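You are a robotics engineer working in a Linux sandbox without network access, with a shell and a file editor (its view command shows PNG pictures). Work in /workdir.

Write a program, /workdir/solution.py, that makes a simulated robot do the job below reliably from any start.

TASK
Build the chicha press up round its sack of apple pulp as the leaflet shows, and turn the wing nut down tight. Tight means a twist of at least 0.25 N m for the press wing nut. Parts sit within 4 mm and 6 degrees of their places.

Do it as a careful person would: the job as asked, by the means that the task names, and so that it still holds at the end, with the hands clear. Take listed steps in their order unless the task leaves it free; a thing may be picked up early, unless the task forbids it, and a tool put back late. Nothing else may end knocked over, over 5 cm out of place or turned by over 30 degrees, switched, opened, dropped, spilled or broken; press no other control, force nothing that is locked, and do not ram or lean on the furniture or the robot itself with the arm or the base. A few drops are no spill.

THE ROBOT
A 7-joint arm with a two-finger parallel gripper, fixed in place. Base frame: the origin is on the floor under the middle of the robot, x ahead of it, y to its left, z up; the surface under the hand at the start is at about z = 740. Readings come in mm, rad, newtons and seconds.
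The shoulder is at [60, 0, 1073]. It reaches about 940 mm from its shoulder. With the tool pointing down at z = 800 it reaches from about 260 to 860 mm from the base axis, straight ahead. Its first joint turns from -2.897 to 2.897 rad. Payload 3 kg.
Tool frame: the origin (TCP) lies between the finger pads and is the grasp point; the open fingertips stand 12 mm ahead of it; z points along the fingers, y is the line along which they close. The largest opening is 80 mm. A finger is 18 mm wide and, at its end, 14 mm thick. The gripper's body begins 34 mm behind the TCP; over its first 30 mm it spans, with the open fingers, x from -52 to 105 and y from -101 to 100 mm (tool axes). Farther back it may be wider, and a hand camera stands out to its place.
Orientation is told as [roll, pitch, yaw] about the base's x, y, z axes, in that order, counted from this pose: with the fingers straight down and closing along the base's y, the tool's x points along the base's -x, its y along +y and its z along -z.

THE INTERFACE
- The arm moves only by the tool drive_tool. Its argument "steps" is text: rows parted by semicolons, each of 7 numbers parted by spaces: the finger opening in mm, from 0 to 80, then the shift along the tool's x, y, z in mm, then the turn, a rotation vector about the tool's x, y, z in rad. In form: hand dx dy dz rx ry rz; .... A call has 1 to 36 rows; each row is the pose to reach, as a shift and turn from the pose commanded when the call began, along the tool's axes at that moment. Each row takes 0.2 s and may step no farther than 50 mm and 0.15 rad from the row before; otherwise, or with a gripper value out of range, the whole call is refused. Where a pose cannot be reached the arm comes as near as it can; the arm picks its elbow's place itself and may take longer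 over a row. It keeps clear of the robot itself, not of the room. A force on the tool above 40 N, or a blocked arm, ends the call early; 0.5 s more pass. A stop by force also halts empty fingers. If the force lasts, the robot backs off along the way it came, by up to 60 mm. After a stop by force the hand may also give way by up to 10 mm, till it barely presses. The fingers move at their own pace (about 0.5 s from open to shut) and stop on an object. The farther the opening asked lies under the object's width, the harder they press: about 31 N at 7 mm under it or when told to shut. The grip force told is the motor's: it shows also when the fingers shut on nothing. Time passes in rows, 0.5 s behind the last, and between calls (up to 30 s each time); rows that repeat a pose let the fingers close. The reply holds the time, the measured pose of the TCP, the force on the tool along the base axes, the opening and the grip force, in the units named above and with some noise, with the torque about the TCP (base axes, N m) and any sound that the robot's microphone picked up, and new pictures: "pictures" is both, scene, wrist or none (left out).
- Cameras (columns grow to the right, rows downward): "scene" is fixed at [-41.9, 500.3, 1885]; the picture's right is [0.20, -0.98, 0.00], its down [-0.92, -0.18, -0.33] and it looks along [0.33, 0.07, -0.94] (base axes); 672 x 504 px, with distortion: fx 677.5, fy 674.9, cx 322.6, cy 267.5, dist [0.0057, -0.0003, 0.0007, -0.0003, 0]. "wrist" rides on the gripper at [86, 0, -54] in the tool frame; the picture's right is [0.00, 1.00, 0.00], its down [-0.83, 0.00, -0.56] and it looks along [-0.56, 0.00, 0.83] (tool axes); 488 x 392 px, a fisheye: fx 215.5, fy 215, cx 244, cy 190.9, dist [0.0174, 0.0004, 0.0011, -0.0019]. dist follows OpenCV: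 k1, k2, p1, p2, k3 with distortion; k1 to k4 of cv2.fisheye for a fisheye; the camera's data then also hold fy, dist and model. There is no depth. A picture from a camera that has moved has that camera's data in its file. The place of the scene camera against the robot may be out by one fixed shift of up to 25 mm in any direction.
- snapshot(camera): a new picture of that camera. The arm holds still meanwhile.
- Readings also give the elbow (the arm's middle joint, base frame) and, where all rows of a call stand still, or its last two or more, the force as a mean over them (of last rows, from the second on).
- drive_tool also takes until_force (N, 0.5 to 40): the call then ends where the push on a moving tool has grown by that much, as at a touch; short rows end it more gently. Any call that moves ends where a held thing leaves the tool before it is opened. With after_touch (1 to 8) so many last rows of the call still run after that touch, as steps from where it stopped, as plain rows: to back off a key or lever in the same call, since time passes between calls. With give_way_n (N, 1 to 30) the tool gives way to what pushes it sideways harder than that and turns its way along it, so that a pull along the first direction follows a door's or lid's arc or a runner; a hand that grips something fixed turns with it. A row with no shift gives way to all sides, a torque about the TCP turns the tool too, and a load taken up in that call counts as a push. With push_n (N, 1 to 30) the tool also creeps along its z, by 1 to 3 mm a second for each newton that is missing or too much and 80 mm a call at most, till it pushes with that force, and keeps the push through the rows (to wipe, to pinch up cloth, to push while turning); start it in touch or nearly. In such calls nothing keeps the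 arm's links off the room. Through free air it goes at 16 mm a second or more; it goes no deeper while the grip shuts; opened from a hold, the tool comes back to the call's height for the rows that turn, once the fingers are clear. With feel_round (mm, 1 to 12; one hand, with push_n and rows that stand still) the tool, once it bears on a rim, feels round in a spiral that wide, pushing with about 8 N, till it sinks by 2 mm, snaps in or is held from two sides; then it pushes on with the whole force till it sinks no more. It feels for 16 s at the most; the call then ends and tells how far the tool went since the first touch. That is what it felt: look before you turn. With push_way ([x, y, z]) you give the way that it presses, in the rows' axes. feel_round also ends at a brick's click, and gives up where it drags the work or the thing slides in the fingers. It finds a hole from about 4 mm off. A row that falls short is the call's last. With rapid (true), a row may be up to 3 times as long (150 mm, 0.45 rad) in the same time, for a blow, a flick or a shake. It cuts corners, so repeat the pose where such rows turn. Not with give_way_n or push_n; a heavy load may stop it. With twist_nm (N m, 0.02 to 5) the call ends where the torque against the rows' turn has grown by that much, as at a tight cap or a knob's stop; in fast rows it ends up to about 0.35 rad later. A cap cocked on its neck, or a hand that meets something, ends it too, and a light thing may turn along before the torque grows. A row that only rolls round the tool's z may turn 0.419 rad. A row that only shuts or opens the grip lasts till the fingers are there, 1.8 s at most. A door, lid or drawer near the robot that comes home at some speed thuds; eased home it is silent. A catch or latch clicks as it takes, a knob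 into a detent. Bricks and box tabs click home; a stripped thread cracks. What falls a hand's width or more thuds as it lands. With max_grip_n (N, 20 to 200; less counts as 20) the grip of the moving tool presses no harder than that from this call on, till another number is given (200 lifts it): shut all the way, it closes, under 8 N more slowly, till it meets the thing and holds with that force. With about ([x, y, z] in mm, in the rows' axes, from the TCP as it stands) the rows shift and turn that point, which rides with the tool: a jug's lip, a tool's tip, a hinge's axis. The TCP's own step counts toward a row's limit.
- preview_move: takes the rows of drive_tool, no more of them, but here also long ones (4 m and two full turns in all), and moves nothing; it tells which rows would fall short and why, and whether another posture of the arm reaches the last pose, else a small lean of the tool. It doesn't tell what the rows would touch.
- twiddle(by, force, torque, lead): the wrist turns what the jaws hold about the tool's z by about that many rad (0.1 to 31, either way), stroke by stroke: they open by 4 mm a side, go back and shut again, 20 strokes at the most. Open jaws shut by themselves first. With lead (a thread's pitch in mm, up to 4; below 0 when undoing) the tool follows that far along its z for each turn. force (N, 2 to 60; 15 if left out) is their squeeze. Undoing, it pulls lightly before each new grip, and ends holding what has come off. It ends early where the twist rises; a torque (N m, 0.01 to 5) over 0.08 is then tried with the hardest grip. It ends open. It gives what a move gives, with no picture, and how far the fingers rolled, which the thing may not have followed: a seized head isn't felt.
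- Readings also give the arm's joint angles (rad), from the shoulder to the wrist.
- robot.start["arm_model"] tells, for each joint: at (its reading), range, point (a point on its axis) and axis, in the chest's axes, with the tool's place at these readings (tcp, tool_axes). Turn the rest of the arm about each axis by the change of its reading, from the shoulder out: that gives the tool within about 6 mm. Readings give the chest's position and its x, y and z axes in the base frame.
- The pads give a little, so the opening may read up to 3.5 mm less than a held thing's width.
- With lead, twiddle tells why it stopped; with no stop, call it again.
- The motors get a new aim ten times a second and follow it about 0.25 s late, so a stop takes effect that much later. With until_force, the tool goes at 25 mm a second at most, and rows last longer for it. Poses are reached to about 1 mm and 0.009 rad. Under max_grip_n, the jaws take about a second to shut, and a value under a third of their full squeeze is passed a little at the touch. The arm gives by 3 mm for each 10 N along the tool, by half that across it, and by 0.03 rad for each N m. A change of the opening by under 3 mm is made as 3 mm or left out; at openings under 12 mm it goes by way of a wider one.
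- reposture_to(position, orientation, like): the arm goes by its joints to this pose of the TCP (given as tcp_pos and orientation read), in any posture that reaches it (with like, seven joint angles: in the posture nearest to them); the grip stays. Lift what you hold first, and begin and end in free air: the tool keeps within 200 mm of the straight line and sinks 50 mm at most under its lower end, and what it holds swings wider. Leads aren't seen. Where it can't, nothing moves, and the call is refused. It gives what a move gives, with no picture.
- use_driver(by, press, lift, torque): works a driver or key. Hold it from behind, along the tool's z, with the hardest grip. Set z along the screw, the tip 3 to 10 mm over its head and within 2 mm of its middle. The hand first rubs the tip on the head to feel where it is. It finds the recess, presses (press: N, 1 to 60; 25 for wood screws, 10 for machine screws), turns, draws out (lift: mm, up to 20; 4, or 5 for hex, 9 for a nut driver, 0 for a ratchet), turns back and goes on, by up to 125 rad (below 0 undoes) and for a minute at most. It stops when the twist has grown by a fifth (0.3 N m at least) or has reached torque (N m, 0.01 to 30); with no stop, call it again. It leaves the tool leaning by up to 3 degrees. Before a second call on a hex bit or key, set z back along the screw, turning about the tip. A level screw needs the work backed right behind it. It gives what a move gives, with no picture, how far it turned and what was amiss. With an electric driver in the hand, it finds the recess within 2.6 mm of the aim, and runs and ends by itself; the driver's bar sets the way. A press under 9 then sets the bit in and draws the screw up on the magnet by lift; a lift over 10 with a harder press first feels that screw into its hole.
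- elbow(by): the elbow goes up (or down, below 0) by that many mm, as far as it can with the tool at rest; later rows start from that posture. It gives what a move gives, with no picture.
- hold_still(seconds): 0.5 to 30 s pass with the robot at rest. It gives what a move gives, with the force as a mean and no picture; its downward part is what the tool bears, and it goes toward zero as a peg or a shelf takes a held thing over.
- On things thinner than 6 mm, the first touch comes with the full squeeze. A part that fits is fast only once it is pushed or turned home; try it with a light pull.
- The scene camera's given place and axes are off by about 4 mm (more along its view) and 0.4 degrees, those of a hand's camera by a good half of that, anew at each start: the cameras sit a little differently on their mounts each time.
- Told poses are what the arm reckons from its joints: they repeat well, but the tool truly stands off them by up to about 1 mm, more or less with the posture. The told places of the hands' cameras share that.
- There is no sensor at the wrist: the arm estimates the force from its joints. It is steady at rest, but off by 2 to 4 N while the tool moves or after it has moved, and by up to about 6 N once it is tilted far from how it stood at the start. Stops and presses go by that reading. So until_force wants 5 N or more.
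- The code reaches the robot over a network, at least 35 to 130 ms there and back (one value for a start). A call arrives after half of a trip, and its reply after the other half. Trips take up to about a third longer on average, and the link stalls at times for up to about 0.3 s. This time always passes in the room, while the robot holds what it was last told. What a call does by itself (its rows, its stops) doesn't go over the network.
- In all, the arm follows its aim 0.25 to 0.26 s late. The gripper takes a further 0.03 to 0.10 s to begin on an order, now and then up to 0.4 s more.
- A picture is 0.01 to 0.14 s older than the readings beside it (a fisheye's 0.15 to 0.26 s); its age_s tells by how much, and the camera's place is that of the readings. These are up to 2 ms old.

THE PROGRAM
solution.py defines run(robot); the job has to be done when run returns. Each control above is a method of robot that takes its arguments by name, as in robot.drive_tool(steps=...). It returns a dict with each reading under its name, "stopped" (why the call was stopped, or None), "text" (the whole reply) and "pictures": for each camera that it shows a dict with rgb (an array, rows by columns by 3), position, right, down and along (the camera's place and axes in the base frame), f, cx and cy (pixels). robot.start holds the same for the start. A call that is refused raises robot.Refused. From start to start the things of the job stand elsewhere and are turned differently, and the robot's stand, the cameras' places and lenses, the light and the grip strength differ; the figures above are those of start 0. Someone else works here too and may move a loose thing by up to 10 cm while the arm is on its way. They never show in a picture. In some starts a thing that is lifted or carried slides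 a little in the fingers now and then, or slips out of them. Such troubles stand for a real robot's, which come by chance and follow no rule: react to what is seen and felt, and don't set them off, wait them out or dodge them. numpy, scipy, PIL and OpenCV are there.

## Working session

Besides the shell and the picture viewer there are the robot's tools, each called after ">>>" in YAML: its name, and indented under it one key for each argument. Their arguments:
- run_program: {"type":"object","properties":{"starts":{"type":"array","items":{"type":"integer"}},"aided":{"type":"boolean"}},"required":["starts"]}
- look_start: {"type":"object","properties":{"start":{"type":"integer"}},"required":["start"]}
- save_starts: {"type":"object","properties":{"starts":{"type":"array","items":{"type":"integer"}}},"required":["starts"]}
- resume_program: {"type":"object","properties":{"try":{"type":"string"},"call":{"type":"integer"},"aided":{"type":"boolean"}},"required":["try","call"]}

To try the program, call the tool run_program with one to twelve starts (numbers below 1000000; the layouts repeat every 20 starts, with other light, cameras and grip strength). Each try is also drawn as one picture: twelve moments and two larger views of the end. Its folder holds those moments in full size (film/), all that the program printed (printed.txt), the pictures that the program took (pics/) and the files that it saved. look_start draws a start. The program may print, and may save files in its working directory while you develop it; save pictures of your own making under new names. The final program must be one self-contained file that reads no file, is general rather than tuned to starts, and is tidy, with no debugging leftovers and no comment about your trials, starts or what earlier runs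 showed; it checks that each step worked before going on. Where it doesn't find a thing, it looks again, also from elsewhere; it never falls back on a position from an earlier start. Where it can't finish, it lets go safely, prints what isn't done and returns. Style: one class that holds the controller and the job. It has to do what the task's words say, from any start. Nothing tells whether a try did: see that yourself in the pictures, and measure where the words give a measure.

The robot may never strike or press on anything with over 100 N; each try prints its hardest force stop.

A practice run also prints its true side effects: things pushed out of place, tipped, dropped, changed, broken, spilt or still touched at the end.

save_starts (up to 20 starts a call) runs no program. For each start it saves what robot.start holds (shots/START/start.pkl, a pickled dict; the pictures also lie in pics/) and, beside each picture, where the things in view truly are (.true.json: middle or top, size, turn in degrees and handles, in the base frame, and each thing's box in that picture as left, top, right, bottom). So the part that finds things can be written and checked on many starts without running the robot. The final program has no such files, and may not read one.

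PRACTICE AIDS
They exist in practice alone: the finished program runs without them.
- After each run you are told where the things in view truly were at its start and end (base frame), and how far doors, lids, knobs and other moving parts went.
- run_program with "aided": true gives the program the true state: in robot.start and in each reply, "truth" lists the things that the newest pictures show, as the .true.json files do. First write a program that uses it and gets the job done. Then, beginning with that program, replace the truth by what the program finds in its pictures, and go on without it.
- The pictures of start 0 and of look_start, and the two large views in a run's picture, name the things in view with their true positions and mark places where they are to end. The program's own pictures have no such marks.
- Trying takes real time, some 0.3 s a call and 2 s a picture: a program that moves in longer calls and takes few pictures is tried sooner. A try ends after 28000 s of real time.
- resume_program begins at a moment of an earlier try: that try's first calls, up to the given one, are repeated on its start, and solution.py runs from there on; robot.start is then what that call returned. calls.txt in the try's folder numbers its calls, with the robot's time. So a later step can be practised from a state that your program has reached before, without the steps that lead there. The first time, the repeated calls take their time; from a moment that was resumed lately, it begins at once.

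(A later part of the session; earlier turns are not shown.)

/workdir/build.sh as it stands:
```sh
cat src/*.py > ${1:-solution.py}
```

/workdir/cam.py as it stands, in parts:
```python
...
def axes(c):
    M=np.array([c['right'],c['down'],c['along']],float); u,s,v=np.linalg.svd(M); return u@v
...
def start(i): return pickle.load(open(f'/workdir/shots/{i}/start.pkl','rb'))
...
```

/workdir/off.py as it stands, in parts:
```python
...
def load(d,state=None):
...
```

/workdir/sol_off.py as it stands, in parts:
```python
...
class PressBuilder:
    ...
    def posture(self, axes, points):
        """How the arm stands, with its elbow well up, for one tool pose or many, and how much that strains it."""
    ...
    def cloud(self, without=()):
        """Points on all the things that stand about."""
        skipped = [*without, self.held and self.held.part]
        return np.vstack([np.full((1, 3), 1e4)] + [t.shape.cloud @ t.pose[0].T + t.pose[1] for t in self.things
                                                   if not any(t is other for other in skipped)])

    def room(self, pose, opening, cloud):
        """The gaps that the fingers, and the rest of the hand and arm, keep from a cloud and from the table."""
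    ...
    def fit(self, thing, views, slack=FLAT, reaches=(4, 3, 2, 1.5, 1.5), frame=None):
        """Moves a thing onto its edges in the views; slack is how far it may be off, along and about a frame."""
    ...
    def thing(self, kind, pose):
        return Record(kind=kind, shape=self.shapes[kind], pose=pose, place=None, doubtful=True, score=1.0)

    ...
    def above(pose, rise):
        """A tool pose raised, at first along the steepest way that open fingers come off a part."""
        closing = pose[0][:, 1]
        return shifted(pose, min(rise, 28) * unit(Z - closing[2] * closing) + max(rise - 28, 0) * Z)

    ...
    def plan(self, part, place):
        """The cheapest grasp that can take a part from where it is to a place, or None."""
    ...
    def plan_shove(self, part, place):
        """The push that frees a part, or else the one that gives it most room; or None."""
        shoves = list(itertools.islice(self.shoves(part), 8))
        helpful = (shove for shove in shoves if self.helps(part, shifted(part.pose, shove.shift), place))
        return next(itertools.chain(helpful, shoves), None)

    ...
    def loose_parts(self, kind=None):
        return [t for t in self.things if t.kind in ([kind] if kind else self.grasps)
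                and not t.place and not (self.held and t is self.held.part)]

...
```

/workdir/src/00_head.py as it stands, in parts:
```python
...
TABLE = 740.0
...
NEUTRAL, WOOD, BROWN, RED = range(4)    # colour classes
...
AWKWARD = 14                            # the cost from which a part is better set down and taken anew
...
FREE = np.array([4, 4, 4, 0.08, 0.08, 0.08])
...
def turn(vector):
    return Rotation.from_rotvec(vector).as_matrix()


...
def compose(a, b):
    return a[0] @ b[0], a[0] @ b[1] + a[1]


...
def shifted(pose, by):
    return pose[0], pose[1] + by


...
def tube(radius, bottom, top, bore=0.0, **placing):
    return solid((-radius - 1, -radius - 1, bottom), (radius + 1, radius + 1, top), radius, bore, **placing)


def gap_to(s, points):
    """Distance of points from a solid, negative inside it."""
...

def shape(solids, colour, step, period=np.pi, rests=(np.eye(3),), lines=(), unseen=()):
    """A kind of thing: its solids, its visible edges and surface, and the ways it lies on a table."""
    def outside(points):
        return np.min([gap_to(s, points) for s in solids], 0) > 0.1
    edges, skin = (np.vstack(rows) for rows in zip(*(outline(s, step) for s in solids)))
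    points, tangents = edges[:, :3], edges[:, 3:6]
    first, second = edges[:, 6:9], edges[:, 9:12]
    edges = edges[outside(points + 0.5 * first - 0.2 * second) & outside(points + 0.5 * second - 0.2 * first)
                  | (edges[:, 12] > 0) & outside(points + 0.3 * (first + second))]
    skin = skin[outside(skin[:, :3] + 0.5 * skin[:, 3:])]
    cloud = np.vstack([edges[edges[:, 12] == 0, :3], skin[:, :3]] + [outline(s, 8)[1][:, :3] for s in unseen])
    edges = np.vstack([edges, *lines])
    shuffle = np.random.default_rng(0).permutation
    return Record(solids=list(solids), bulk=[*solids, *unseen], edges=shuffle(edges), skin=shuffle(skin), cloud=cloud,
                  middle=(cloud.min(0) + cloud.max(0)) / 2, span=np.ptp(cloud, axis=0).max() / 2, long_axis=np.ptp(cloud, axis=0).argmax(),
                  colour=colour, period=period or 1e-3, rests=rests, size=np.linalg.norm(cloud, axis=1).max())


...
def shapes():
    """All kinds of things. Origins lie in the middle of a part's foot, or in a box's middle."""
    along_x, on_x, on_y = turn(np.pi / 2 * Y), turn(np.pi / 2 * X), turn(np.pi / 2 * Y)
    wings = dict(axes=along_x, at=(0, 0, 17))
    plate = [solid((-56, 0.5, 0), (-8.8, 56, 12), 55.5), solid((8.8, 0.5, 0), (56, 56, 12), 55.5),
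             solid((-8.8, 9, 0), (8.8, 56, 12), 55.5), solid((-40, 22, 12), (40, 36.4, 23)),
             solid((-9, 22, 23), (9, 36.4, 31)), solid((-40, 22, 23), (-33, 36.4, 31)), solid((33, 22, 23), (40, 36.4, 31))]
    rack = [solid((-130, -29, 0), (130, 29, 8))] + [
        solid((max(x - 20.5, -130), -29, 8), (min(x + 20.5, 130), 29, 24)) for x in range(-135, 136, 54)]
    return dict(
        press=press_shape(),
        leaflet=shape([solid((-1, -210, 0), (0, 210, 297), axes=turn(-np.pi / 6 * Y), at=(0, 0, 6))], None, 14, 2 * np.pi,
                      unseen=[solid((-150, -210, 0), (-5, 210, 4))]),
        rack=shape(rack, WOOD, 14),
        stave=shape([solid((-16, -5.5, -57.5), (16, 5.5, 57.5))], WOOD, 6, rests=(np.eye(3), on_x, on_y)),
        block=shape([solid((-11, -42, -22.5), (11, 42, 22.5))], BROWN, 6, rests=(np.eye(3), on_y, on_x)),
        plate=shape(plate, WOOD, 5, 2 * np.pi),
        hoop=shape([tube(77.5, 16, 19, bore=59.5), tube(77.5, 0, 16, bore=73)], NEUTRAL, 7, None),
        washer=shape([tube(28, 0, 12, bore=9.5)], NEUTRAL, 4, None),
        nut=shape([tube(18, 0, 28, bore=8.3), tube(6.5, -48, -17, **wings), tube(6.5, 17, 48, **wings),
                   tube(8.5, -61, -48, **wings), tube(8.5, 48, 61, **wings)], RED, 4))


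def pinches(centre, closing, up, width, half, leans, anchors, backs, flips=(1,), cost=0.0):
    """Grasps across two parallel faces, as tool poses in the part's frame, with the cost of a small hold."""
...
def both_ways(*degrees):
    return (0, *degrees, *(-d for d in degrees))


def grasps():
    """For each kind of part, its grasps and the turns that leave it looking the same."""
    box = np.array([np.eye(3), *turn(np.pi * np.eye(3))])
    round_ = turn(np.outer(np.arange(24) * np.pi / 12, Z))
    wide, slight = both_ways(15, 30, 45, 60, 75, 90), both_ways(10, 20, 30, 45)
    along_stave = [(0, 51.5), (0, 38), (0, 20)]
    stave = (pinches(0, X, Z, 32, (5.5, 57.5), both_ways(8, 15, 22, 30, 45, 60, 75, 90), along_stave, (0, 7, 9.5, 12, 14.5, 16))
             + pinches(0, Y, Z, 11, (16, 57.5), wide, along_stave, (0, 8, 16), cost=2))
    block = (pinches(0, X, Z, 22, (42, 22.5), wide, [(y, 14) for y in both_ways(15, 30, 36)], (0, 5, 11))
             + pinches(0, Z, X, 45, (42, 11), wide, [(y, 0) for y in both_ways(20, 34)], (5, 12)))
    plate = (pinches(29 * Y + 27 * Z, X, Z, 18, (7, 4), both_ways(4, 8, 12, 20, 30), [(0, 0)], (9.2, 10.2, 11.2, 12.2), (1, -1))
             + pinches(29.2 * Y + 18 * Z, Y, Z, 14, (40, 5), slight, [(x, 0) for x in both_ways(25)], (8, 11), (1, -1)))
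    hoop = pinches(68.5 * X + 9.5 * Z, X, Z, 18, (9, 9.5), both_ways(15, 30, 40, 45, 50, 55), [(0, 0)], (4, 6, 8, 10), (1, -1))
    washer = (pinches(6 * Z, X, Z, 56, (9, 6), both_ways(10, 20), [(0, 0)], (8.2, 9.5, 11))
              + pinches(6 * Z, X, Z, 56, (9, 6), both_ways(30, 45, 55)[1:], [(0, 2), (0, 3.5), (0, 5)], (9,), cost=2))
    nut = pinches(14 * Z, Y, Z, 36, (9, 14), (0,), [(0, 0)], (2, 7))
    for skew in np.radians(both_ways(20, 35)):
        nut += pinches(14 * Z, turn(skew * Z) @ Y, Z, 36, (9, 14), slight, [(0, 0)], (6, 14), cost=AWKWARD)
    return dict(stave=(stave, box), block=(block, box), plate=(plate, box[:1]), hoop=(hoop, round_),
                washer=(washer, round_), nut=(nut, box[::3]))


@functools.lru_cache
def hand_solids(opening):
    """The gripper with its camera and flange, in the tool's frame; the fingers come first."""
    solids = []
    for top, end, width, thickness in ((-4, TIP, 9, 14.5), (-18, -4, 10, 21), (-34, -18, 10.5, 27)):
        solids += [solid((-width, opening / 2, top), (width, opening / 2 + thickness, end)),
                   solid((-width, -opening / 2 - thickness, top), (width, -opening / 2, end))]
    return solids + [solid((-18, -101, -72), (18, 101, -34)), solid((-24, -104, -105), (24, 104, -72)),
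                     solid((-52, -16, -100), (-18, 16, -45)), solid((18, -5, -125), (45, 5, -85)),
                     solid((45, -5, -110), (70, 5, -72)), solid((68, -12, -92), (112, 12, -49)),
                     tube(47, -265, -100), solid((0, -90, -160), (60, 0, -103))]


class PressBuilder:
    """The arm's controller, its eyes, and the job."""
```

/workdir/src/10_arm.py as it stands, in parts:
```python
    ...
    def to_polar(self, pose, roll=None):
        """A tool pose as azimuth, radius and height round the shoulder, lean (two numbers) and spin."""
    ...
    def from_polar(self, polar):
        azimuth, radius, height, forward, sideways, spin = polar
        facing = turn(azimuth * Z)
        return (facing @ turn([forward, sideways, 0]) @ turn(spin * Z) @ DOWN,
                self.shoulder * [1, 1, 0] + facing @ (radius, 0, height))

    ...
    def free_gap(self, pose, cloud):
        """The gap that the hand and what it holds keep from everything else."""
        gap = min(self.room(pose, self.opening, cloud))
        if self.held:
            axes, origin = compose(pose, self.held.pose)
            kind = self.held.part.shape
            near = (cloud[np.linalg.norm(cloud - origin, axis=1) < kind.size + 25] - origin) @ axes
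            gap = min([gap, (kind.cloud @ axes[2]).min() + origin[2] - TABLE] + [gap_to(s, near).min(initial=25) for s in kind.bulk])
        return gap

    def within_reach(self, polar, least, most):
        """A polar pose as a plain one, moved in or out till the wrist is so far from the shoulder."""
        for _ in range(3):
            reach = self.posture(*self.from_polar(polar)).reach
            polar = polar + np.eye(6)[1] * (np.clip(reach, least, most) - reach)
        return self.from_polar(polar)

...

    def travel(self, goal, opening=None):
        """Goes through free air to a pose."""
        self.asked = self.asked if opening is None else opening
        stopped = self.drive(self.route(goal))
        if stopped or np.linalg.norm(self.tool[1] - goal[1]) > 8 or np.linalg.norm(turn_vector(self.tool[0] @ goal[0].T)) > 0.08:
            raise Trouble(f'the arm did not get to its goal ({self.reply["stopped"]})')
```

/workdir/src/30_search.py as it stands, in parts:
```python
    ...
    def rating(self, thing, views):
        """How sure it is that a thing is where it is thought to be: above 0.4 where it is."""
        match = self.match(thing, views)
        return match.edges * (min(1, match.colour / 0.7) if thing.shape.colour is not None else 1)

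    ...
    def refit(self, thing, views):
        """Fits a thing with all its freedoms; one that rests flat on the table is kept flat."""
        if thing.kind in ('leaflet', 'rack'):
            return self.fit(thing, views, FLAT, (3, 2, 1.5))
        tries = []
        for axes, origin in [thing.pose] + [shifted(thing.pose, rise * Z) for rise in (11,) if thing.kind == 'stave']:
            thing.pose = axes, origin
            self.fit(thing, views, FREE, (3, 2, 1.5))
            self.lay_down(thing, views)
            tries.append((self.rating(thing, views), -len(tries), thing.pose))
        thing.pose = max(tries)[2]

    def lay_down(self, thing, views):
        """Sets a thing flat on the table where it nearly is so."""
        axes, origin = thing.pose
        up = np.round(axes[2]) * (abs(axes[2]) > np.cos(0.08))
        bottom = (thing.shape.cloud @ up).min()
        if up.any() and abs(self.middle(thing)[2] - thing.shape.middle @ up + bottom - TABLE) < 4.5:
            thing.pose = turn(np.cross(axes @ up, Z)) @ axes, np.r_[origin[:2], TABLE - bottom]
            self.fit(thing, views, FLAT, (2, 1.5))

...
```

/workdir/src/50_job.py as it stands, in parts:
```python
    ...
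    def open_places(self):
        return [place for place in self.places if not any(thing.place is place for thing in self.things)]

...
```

```bash
cd /workdir && for d in runs/010_* runs/011_* runs/022_*; do echo $d $(ls $d/pics | wc -l) $(stat -c %y $d/solution.py | cut -c12-19) $(stat -c %y $d/film.png | cut -c12-19) $(tail -1 $d/calls.txt); done; grep -h END runs/022_*/log.txt; ls runs/022_start54/pics | head -3; cat runs/022_start54/pics/$(ls runs/022_start54/pics | grep json | tail -1) | head -c 1200
```

```text
runs/010_start0 32 14:56:15 00:00:00 28 46.3 s snapshot
runs/010_start1 32 14:56:12 00:00:00 28 44.5 s snapshot
runs/010_start2 32 14:56:17 00:00:00 28 44.4 s snapshot
runs/010_start3 32 14:56:40 00:00:00 28 46.5 s snapshot
runs/010_start4 4 14:55:44 00:00:00
runs/010_start5 32 14:55:38 00:00:00 28 46.9 s snapshot
runs/010_start6 32 14:55:40 00:00:00 28 45.1 s snapshot
runs/010_start7 32 14:55:42 00:00:00 28 45.6 s snapshot
runs/010_start8 4 14:56:23 00:00:00
runs/010_start9 4 14:56:44 00:00:00
runs/011_start10 32 14:58:12 00:00:00 32 50.8 s snapshot
runs/011_start11 32 14:58:40 00:00:00 31 48.0 s snapshot
runs/011_start12 32 14:58:06 00:00:00 31 51.6 s snapshot
runs/011_start13 32 14:58:46 00:00:00 31 48.5 s snapshot
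runs/011_start14 32 14:58:07 00:00:00 33 51.9 s snapshot
runs/011_start15 32 14:59:19 00:00:00 29 48.0 s snapshot
runs/011_start16 32 14:58:43 00:00:00 34 53.1 s snapshot
runs/011_start18 32 14:58:06 00:00:00 33 53.8 s snapshot
runs/011_start19 32 14:59:18 00:00:00 33 52.9 s snapshot
runs/011_start4 32 14:58:40 00:00:00 31 52.2 s snapshot
runs/011_start8 32 14:59:14 00:00:00 33 51.1 s snapshot
runs/011_start9 32 14:59:16 00:00:00 30 48.2 s snapshot
runs/022_start49 346 19:12:00 00:00:00 604 1386.0 s drive_tool
runs/022_start53 352 19:11:56 00:00:00 517 1486.5 s drive_tool
runs/022_start54 314 19:12:00 00:00:00 540 1217.9 s drive_tool
runs/022_start56 416 19:12:00 00:00:00 516 1326.2 s drive_tool
END 604 1386.0 cpu 278
END 517 1486.5 cpu 444
END 540 1217.9 cpu 198
END 516 1326.2 cpu 356
000_scene.json
000_scene.png
000_wrist.json
{"position": [497.7, 427.0, 1048.8], "right": [0.8719, 0.4897, 0.0013], "down": [0.4036, -0.7201, 0.5645], "along": [0.2774, -0.4916, -0.8254], "f": 215.5, "cx": 244.0, "cy": 190.9, "fy": 215.0, "dist": [0.0174, 0.0004, 0.0011, -0.0019], "model": "fisheye", "age_s": 0.222}tail: cannot open 'runs/010_start4/calls.txt' for reading: No such file or directory
tail: cannot open 'runs/010_start8/calls.txt' for reading: No such file or directory
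tail: cannot open 'runs/010_start9/calls.txt' for reading: No such file or directory
```

```bash
cd /workdir && export OMP_NUM_THREADS=1 OPENBLAS_NUM_THREADS=1 && cat > t23.py <<'E'
from off import *
b=load('022_start53','0386'); part=b.loose_parts('plate')[0]; place=b.open_places()[0]
print(part.pose)
t=time.time(); s=b.plan_shove(part,place); print(time.time()-t, s)
for p in (b.above(s.start,80), s.start, s.end):
    r=b.posture(*p); print(p[1], p[0][:,2], r.strain, r.reach, r.joints, b.room(p,0,b.cloud()))
b=load('022_start53','0348'); place=b.open_places()[0]
for part in b.loose_parts('plate'):
    p=b.plan(part,place)
    if p: print(p.cost,p.grasp.cost,p.grasp.pose[1],p.start.cost,p.end.cost, b.room(p.start.tool,p.start.opening,b.cloud()), b.room(p.end.tool,p.end.opening,b.cloud([part])))
E
python3 t23.py; grep -n "PICK washer" -A22 runs/022_start54/log.txt | cut -c1-200
```

```text
(array([[ 0.46,  0.63, -0.62],
       [ 0.89, -0.33,  0.32],
       [-0.  , -0.7 , -0.71]]), array([385.6 ,  41.68, 789.8 ]))
20.625725030899048 namespace(start=(array([[-0.94,  0.29,  0.19],
       [ 0.21,  0.92, -0.34],
       [-0.27, -0.28, -0.92]]), array([358.92, -79.25, 763.56])), end=(array([[-0.94,  0.29,  0.19],
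       [ 0.21,  0.92, -0.34],
       [-0.27, -0.28, -0.92]]), array([373.93, -23.23, 763.56])), shift=array([12.94, 48.3 ,  0.  ]))
[361.25 -71.78 842.44] [ 0.19 -0.34 -0.92] inf 202.58193648352562 [ 0.19  0.04  0.    2.78  0.81 -0.09 -0.23] (np.float64(25.0), np.float64(25.0))
[358.92 -79.25 763.56] [ 0.19 -0.34 -0.92] 6.351237262721062 221.7045939754079 [-0.03  0.43  0.    2.31  0.28 -0.46  0.19] (np.float64(7.129340761467507), np.float64(-16.897515447012406))
[373.93 -23.23 763.56] [ 0.19 -0.34 -0.92] 0.23706752776817713 242.7200795161583 [ 0.29  0.43  0.    2.39  0.62 -0.33  0.11] (np.float64(-7.746714535856366), np.float64(-11.994870738768725))
5.0570832880661865 2.8523456790123456 [ 0.   30.42 37.1 ] 1.3455055495884385 0.8592320594654024 (np.float64(0.8311913278617773), np.float64(25.0)) (np.float64(6.283388600387283), np.float64(9.738215502615496))
195:PICK washer [439.1 237.8 746. ]  cost 1.9 w56 open 69 tilt 10/10 drop 0 call 374 t 857.8 cpu 189
196-   track [0.5 0.8 0. ] [ 0.  -0.   0.3] rate 0.81  true [('asher', array([-1.5, -1.7,  0. ]), -42.0, 0)]
197-   track [0.  0.1 0. ] [ 0.  -0.   0.7] rate 0.67  true [('asher', array([-1.6, -1.8,  0. ]), -42.0, 0)]
198-   hold [ 1.4  0.4 -5.6] [-0.7  3.2 -1.6] rate 0.52 call 382  true [('asher', array([  0.9,   0.1, -10.6]), -34.0, 59)]
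199-   held at 53.0 joints [ 0.7  0.2 -0.1  2.7  0.4  0.1 -0.6]
200-   hold [-0.6 -0.  -6. ] [ 0.2 19.4 -0.3] rate 0.60 call 384  true [('asher', array([ -3.7,   4.4, -16.4]), 57.0, 40)]
201-     call 387 drive_tool stopped in row 3: the force on the tool changed by as much as was aske [] F [-0.3, 1.3, -2.8]
202-   hold [-1.4 -0.4 16.6] [ 1.6 24.8  1.8] rate 0.75 call 389  true [('asher', array([ 0.1,  0.5, -1.3]), 60.0, 25)]
203-     call 391 drive_tool stopped in row 22: the force on the tool changed by as much as was ask [] F [-1.6, 0.5, -0.4]
204-   open 61 at [544.7 345.8 950. ] F [-1.6, 0.5, -0.4] call 391
205-   put True call 393  true [('asher', array([-2. , -0.1,  0. ]), 63.0, 0)]
206-   seat fit washer True [-1.4 -0.5  0.9] [ 0.1 -0.2 -0. ] edges 0.73 
207-   seated, calls 1  true [('asher', array([-2. , -0.1,  0. ]), 63.0, 0)]
208-PICK nut [715.9  84.6 754. ]  cost 0.0 w36 open 49 tilt 0/0 drop 0 call 394 t 894.6 cpu 191
209-   track [-2.1  1.4  0. ] [ 0.  -0.  -0.3] rate 0.69  true [('g nut', array([ 1.2, -2.1,  0. ]), -50.0, 0)]
210-   track [ 0.  -0.1  0. ] [ 0. -0. -0.] rate 0.69  true [('g nut', array([ 1.2, -2. ,  0. ]), -50.0, 0)]
211-   hold [ 0.1 -0.  -0.9] [-0.3 -0.2  0.2] rate 0.75 call 404  true [('g nut', array([ 0.8, -0.7, -1.1]), -51.0, 0)]
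212-   held at 36.0 joints [ 0.5  0.7 -0.4  1.8  0.4  0.8 -2.3]
213-   hold [ 0.1  0.1 -0. ] [-0.1 -0.1 -0.3] rate 0.72 call 406  true [('g nut', array([ 0.3, -1.5, -1.5]), -75.0, 1)]
214-     call 408 drive_tool stopped in row 10: the force on the tool changed by as much as was ask [] F [-5.3, 1.1, 0.1]
215-  nut spin 2.30 False call 409 t 922.5 z 233.4 yaw -0.459 q7 0.95 F [-12.4, -2.1, 4.1] T [-0.09, -0.13, 0.01] w 36.0
216-   open 41 at [538.7 353.1 973.4] F [-12.4, -2.1, 4.1] call 409
217-   put True call 411  true [('g nut', array([-1.5,  0.7, -1.4]), 153.0, 0)]
```

```bash
cd /workdir && rm -rf src_bak2 && cp -r src src_bak2 && python3 - <<'E'
import re
def sub(path, old, new):
    s=open(path).read(); assert s.count(old)==1, (path, old[:60], s.count(old)); open(path,'w').write(s.replace(old,new))
def cut(path, start, end, new):
    s=open(path).read(); i=s.index(start); j=s.index(end,i) if end else len(s); open(path,'w').write(s[:i]+new+s[j:])

H='src/00_head.py'
sub(H,"""def shape(solids, colour, step, period=np.pi, rests=(np.eye(3),), lines=(), unseen=()):
    \"\"\"A kind of thing: its solids, its visible edges and surface, and the ways it lies on a table.\"\"\"
""","""def shape(solids, colour, step, period=np.pi, rests=(np.eye(3),), lines=(), unseen=(), mirror=None):
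    \"\"\"A kind of thing: its solids, its visible edges and surface, and the ways it lies on a table.

    Turned over about the height of its mirror, a thing looks much the same.
    \"\"\"
""")
sub(H,"""    return Record(solids=list(solids), bulk=[*solids, *unseen], edges=shuffle(edges), skin=shuffle(skin), cloud=cloud,
                  middle=(cloud.min(0) + cloud.max(0)) / 2, span=np.ptp(cloud, axis=0).max() / 2, long_axis=np.ptp(cloud, axis=0).argmax(),
                  colour=colour, period=period or 1e-3, rests=rests, size=np.linalg.norm(cloud, axis=1).max())
""","""    extent = np.ptp(cloud, axis=0)
    return Record(solids=list(solids), bulk=[*solids, *unseen], edges=shuffle(edges), skin=shuffle(skin), cloud=cloud,
                  middle=cloud.min(0) + extent / 2, span=extent.max() / 2, long_axis=extent.argmax(), mirror=mirror,
                  colour=colour, period=period or 1e-3, rests=rests, size=np.linalg.norm(cloud, axis=1).max())
""")
sub(H,"plate=shape(plate, WOOD, 5, 2 * np.pi),","plate=shape(plate, WOOD, 5, 2 * np.pi, mirror=6),")
sub(H,"tube(77.5, 0, 16, bore=73)], NEUTRAL, 7, None),","tube(77.5, 0, 16, bore=73)], NEUTRAL, 7, None, mirror=9.5),")
sub(H,"tube(8.5, 48, 61, **wings)], RED, 4))","tube(8.5, 48, 61, **wings)], RED, 4, mirror=15))")
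cut(H,"def grasps():","@functools.lru_cache",'''def grasps():
    """For each kind of part, its grasps and the turns that leave it looking the same.

    Awkward grasps serve only to free a part or to turn it over.
    """
    box = np.array([np.eye(3), *turn(np.pi * np.eye(3))])
    round_ = turn(np.outer(np.arange(24) * np.pi / 12, Z))
    wide, slight, steep = both_ways(15, 30, 45, 60, 75, 90), both_ways(10, 20, 30, 45), both_ways(20, 35, 48, 60)
    centred, awkward = [(0, 0)], functools.partial(pinches, flips=(1, -1), cost=AWKWARD)
    along_stave = [(0, 51.5), (0, 38), (0, 20)]
    stave = (pinches(0, X, Z, 32, (5.5, 57.5), (*wide, 8, -8, 22, -22), along_stave, (0, 7, 9.5, 12, 14.5, 16))
             + pinches(0, Y, Z, 11, (16, 57.5), wide, along_stave, (0, 8, 16), cost=2))
    block = (pinches(0, X, Z, 22, (42, 22.5), wide, [(y, 14) for y in both_ways(15, 30, 36)], (0, 5, 11))
             + pinches(0, Z, X, 45, (42, 11), wide, [(y, 0) for y in both_ways(20, 34)], (5, 12)))
    plate = (pinches(29 * Y + 27 * Z, X, Z, 18, (7, 4), (*slight, 4, -4), centred, (8.3, 8.9, 10, 11.2, 12.2), (1, -1))
             + pinches(29.2 * Y + 18 * Z, Y, Z, 14, (40, 5), slight, [(x, 0) for x in both_ways(25)], (8, 11), (1, -1))
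             + awkward(46 * Y + 6 * Z, Z, Y, 12, (20, 9), steep, centred, (5, 11)))
    for side in (1, -1):
        plate += awkward((32 * side, 11, 6), Z, -Y, 12, (22, 10.5), wide, [(-9 * side, 0), (14 * side, 0)], (4, 12))
        for up in (Z, -Z):
            plate += awkward((18 * side, 27.7, 6), Y, up, 54, (9, 6), steep, centred, (2, 9))
    hoop = (pinches(68.5 * X + 9.5 * Z, X, Z, 18, (9, 9.5), both_ways(15, 30, 40, 45, 50, 55), centred, (4, 6, 8, 10), (1, -1))
            + awkward(75 * X + 8 * Z, X, -Z, 5, (9, 8), steep, centred, (6, 10))
            + awkward(70 * X + 9.5 * Z, Z, X, 19, (12, 7.5), steep, centred, (0, 7)))
    washer = (pinches(6 * Z, X, Z, 56, (9, 6), both_ways(10, 20), centred, (8.2, 9.5, 11))
              + pinches(6 * Z, X, Z, 56, (9, 6), both_ways(30, 45, 55)[1:], [(0, 2), (0, 3.5), (0, 5)], (9,), cost=2)
              + pinches(6 * Z, X, Z, 56, (9, 6), (70, 90, -70, -90), centred, (4, 10), cost=AWKWARD)
              + pinches(19 * X + 6 * Z, Z, X, 12, (12, 9), (0,), centred, (0, 8), cost=AWKWARD))
    nut = pinches(14 * Z, Y, Z, 36, (9, 14), (0,), centred, (2, 7))
    for skew, up in itertools.product(turn(np.outer(np.radians(both_ways(20, 35)), Z)), (Z, -Z)):
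        nut += pinches(14 * Z, skew @ Y, up, 36, (9, 14), slight, centred, (6, 14), cost=AWKWARD)
    for roll in turn(np.outer(np.arange(12) * np.pi / 6, X)):
        nut += awkward(36 * X + 17 * Z, roll @ Y, roll @ Z, 13, (11, 6), steep, centred, (5,))
    return dict(stave=(stave, box), block=(block, box), plate=(plate, box[:1]), hoop=(hoop, round_),
                washer=(washer, np.concatenate([round_, round_ @ box[1]])), nut=(nut, box[::3]))


''')

A='src/10_arm.py'
cut(A,"    def within_reach","    def travel",'''    def within_reach(self, polar, least=222, most=708):
        """A polar pose as a plain one, moved in or out till the wrist is so far from the shoulder."""
        for _ in range(3):
            reach = self.posture(*self.from_polar(polar)).reach
            if least <= reach <= most:
                break
            polar = polar + np.eye(6)[1] * (np.clip(reach, least, most) - reach)
        return self.from_polar(polar)

    @staticmethod
    def sweep(first, last):
        """Polar poses in even steps from one to another."""
        change = last - first
        length = np.linalg.norm(change[:3] * [max(first[1], last[1]), 1, 1])
        count = np.ceil(max(length / 40, (abs(change[0] + change[5]) + np.linalg.norm(change[3:5])) / 0.115, 1))
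        return np.linspace(first, last, int(count) + 1)

    def route(self, goal):
        """A path to a pose that goes up, across and down with room to spare. A held part is kept low."""
        first, last = self.to_polar(self.tool, self.joints[6]), self.to_polar(goal)
        cloud, ends = self.cloud(), np.array([first, last])
        ends[:, 2] = ends[:, 2].min() if self.held else ends[:, 2].max()
        across = self.sweep(*ends)
        spare = 20 if len(across) > 3 else min(20, self.free_gap(self.tool, cloud) - 1, self.free_gap(goal, cloud) - 1)
        for polar in across[1:-1]:
            while polar[2] < TABLE + 450 and self.free_gap(self.within_reach(polar), cloud) <= spare:
                polar[2] += 25
        across[[0, -1], 2] = first[2], last[2]
        steps = np.arange(len(across))
        slope = 45 * bool(self.held) * np.maximum(abs(steps - steps[:, None]) - 1, 0)
        across[:, 2] = (across[:, 2] - slope).max(1)
        path = [*self.sweep(first, across[0])[1:], *across[1:], *self.sweep(across[-1], last)[:-1]]
        return [self.within_reach(polar) for polar in path] + [goal, goal]

''')
sub(A,"""            axes, origin = compose(pose, self.held.pose)
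            kind = self.held.part.shape
            near = (cloud[np.linalg.norm(cloud - origin, axis=1) < kind.size + 25] - origin) @ axes
            gap = min([gap, (kind.cloud @ axes[2]).min() + origin[2] - TABLE] + [gap_to(s, near).min(initial=25) for s in kind.bulk])
        return gap
""","""            form, (axes, origin) = self.held.part.shape, compose(pose, self.held.pose)
            gap = min(gap, (form.cloud @ axes[2]).min() + origin[2] - TABLE, self.clearance(form, (axes, origin), cloud))
        return gap

    @staticmethod
    def clearance(form, pose, cloud):
        \"\"\"The gap between a cloud and a shape in some pose, negative where they overlap.\"\"\"
        near = (cloud[np.linalg.norm(cloud - pose[1], axis=1) < form.size + 25] - pose[1]) @ pose[0]
        return min(gap_to(s, near).min(initial=25) for s in form.bulk)
""")

S='src/30_search.py'
cut(S,"        tries = []\n        for axes, origin in [thing.pose] + [shifted","    def lay_down",'''        starts, tries = [(thing.pose, 0)], []
        if thing.kind == 'stave':
            starts.append((shifted(thing.pose, 11 * Z), 0))
        if thing.shape.mirror:
            starts.append((compose(thing.pose, (turn(np.pi * Y), 2 * thing.shape.mirror * Z)), 0))
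        for thing.pose, _ in starts:
            self.fit(thing, views, FREE, (3, 2, 1.5))
            self.lay_down(thing, views)
            overturned = bool(thing.shape.mirror) and thing.pose[0][2, 2] < 0
            tries.append((self.rating(thing, views) - 0.04 * overturned, -len(tries), thing.pose))
        thing.pose = max(tries)[2]

'''.replace("[(thing.pose, 0)]","[thing.pose]").replace("(shifted(thing.pose, 11 * Z), 0)","shifted(thing.pose, 11 * Z)").replace("((compose(thing.pose, (turn(np.pi * Y), 2 * thing.shape.mirror * Z)), 0))","(compose(thing.pose, (turn(np.pi * Y), 2 * thing.shape.mirror * Z)))").replace("for thing.pose, _ in starts:\n","for pose in starts:\n            thing.pose = pose\n"))
E
sed -n '/def refit/,/def lay_down/p' src/30_search.py
```

```text
    def refit(self, thing, views):
        """Fits a thing with all its freedoms; one that rests flat on the table is kept flat."""
        if thing.kind in ('leaflet', 'rack'):
            return self.fit(thing, views, FLAT, (3, 2, 1.5))
        starts, tries = [thing.pose], []
        if thing.kind == 'stave':
            starts.append(shifted(thing.pose, 11 * Z))
        if thing.shape.mirror:
            starts.append(compose(thing.pose, (turn(np.pi * Y), 2 * thing.shape.mirror * Z)))
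        for pose in starts:
            thing.pose = pose
            self.fit(thing, views, FREE, (3, 2, 1.5))
            self.lay_down(thing, views)
            overturned = bool(thing.shape.mirror) and thing.pose[0][2, 2] < 0
            tries.append((self.rating(thing, views) - 0.04 * overturned, -len(tries), thing.pose))
        thing.pose = max(tries)[2]

    def lay_down(self, thing, views):
```

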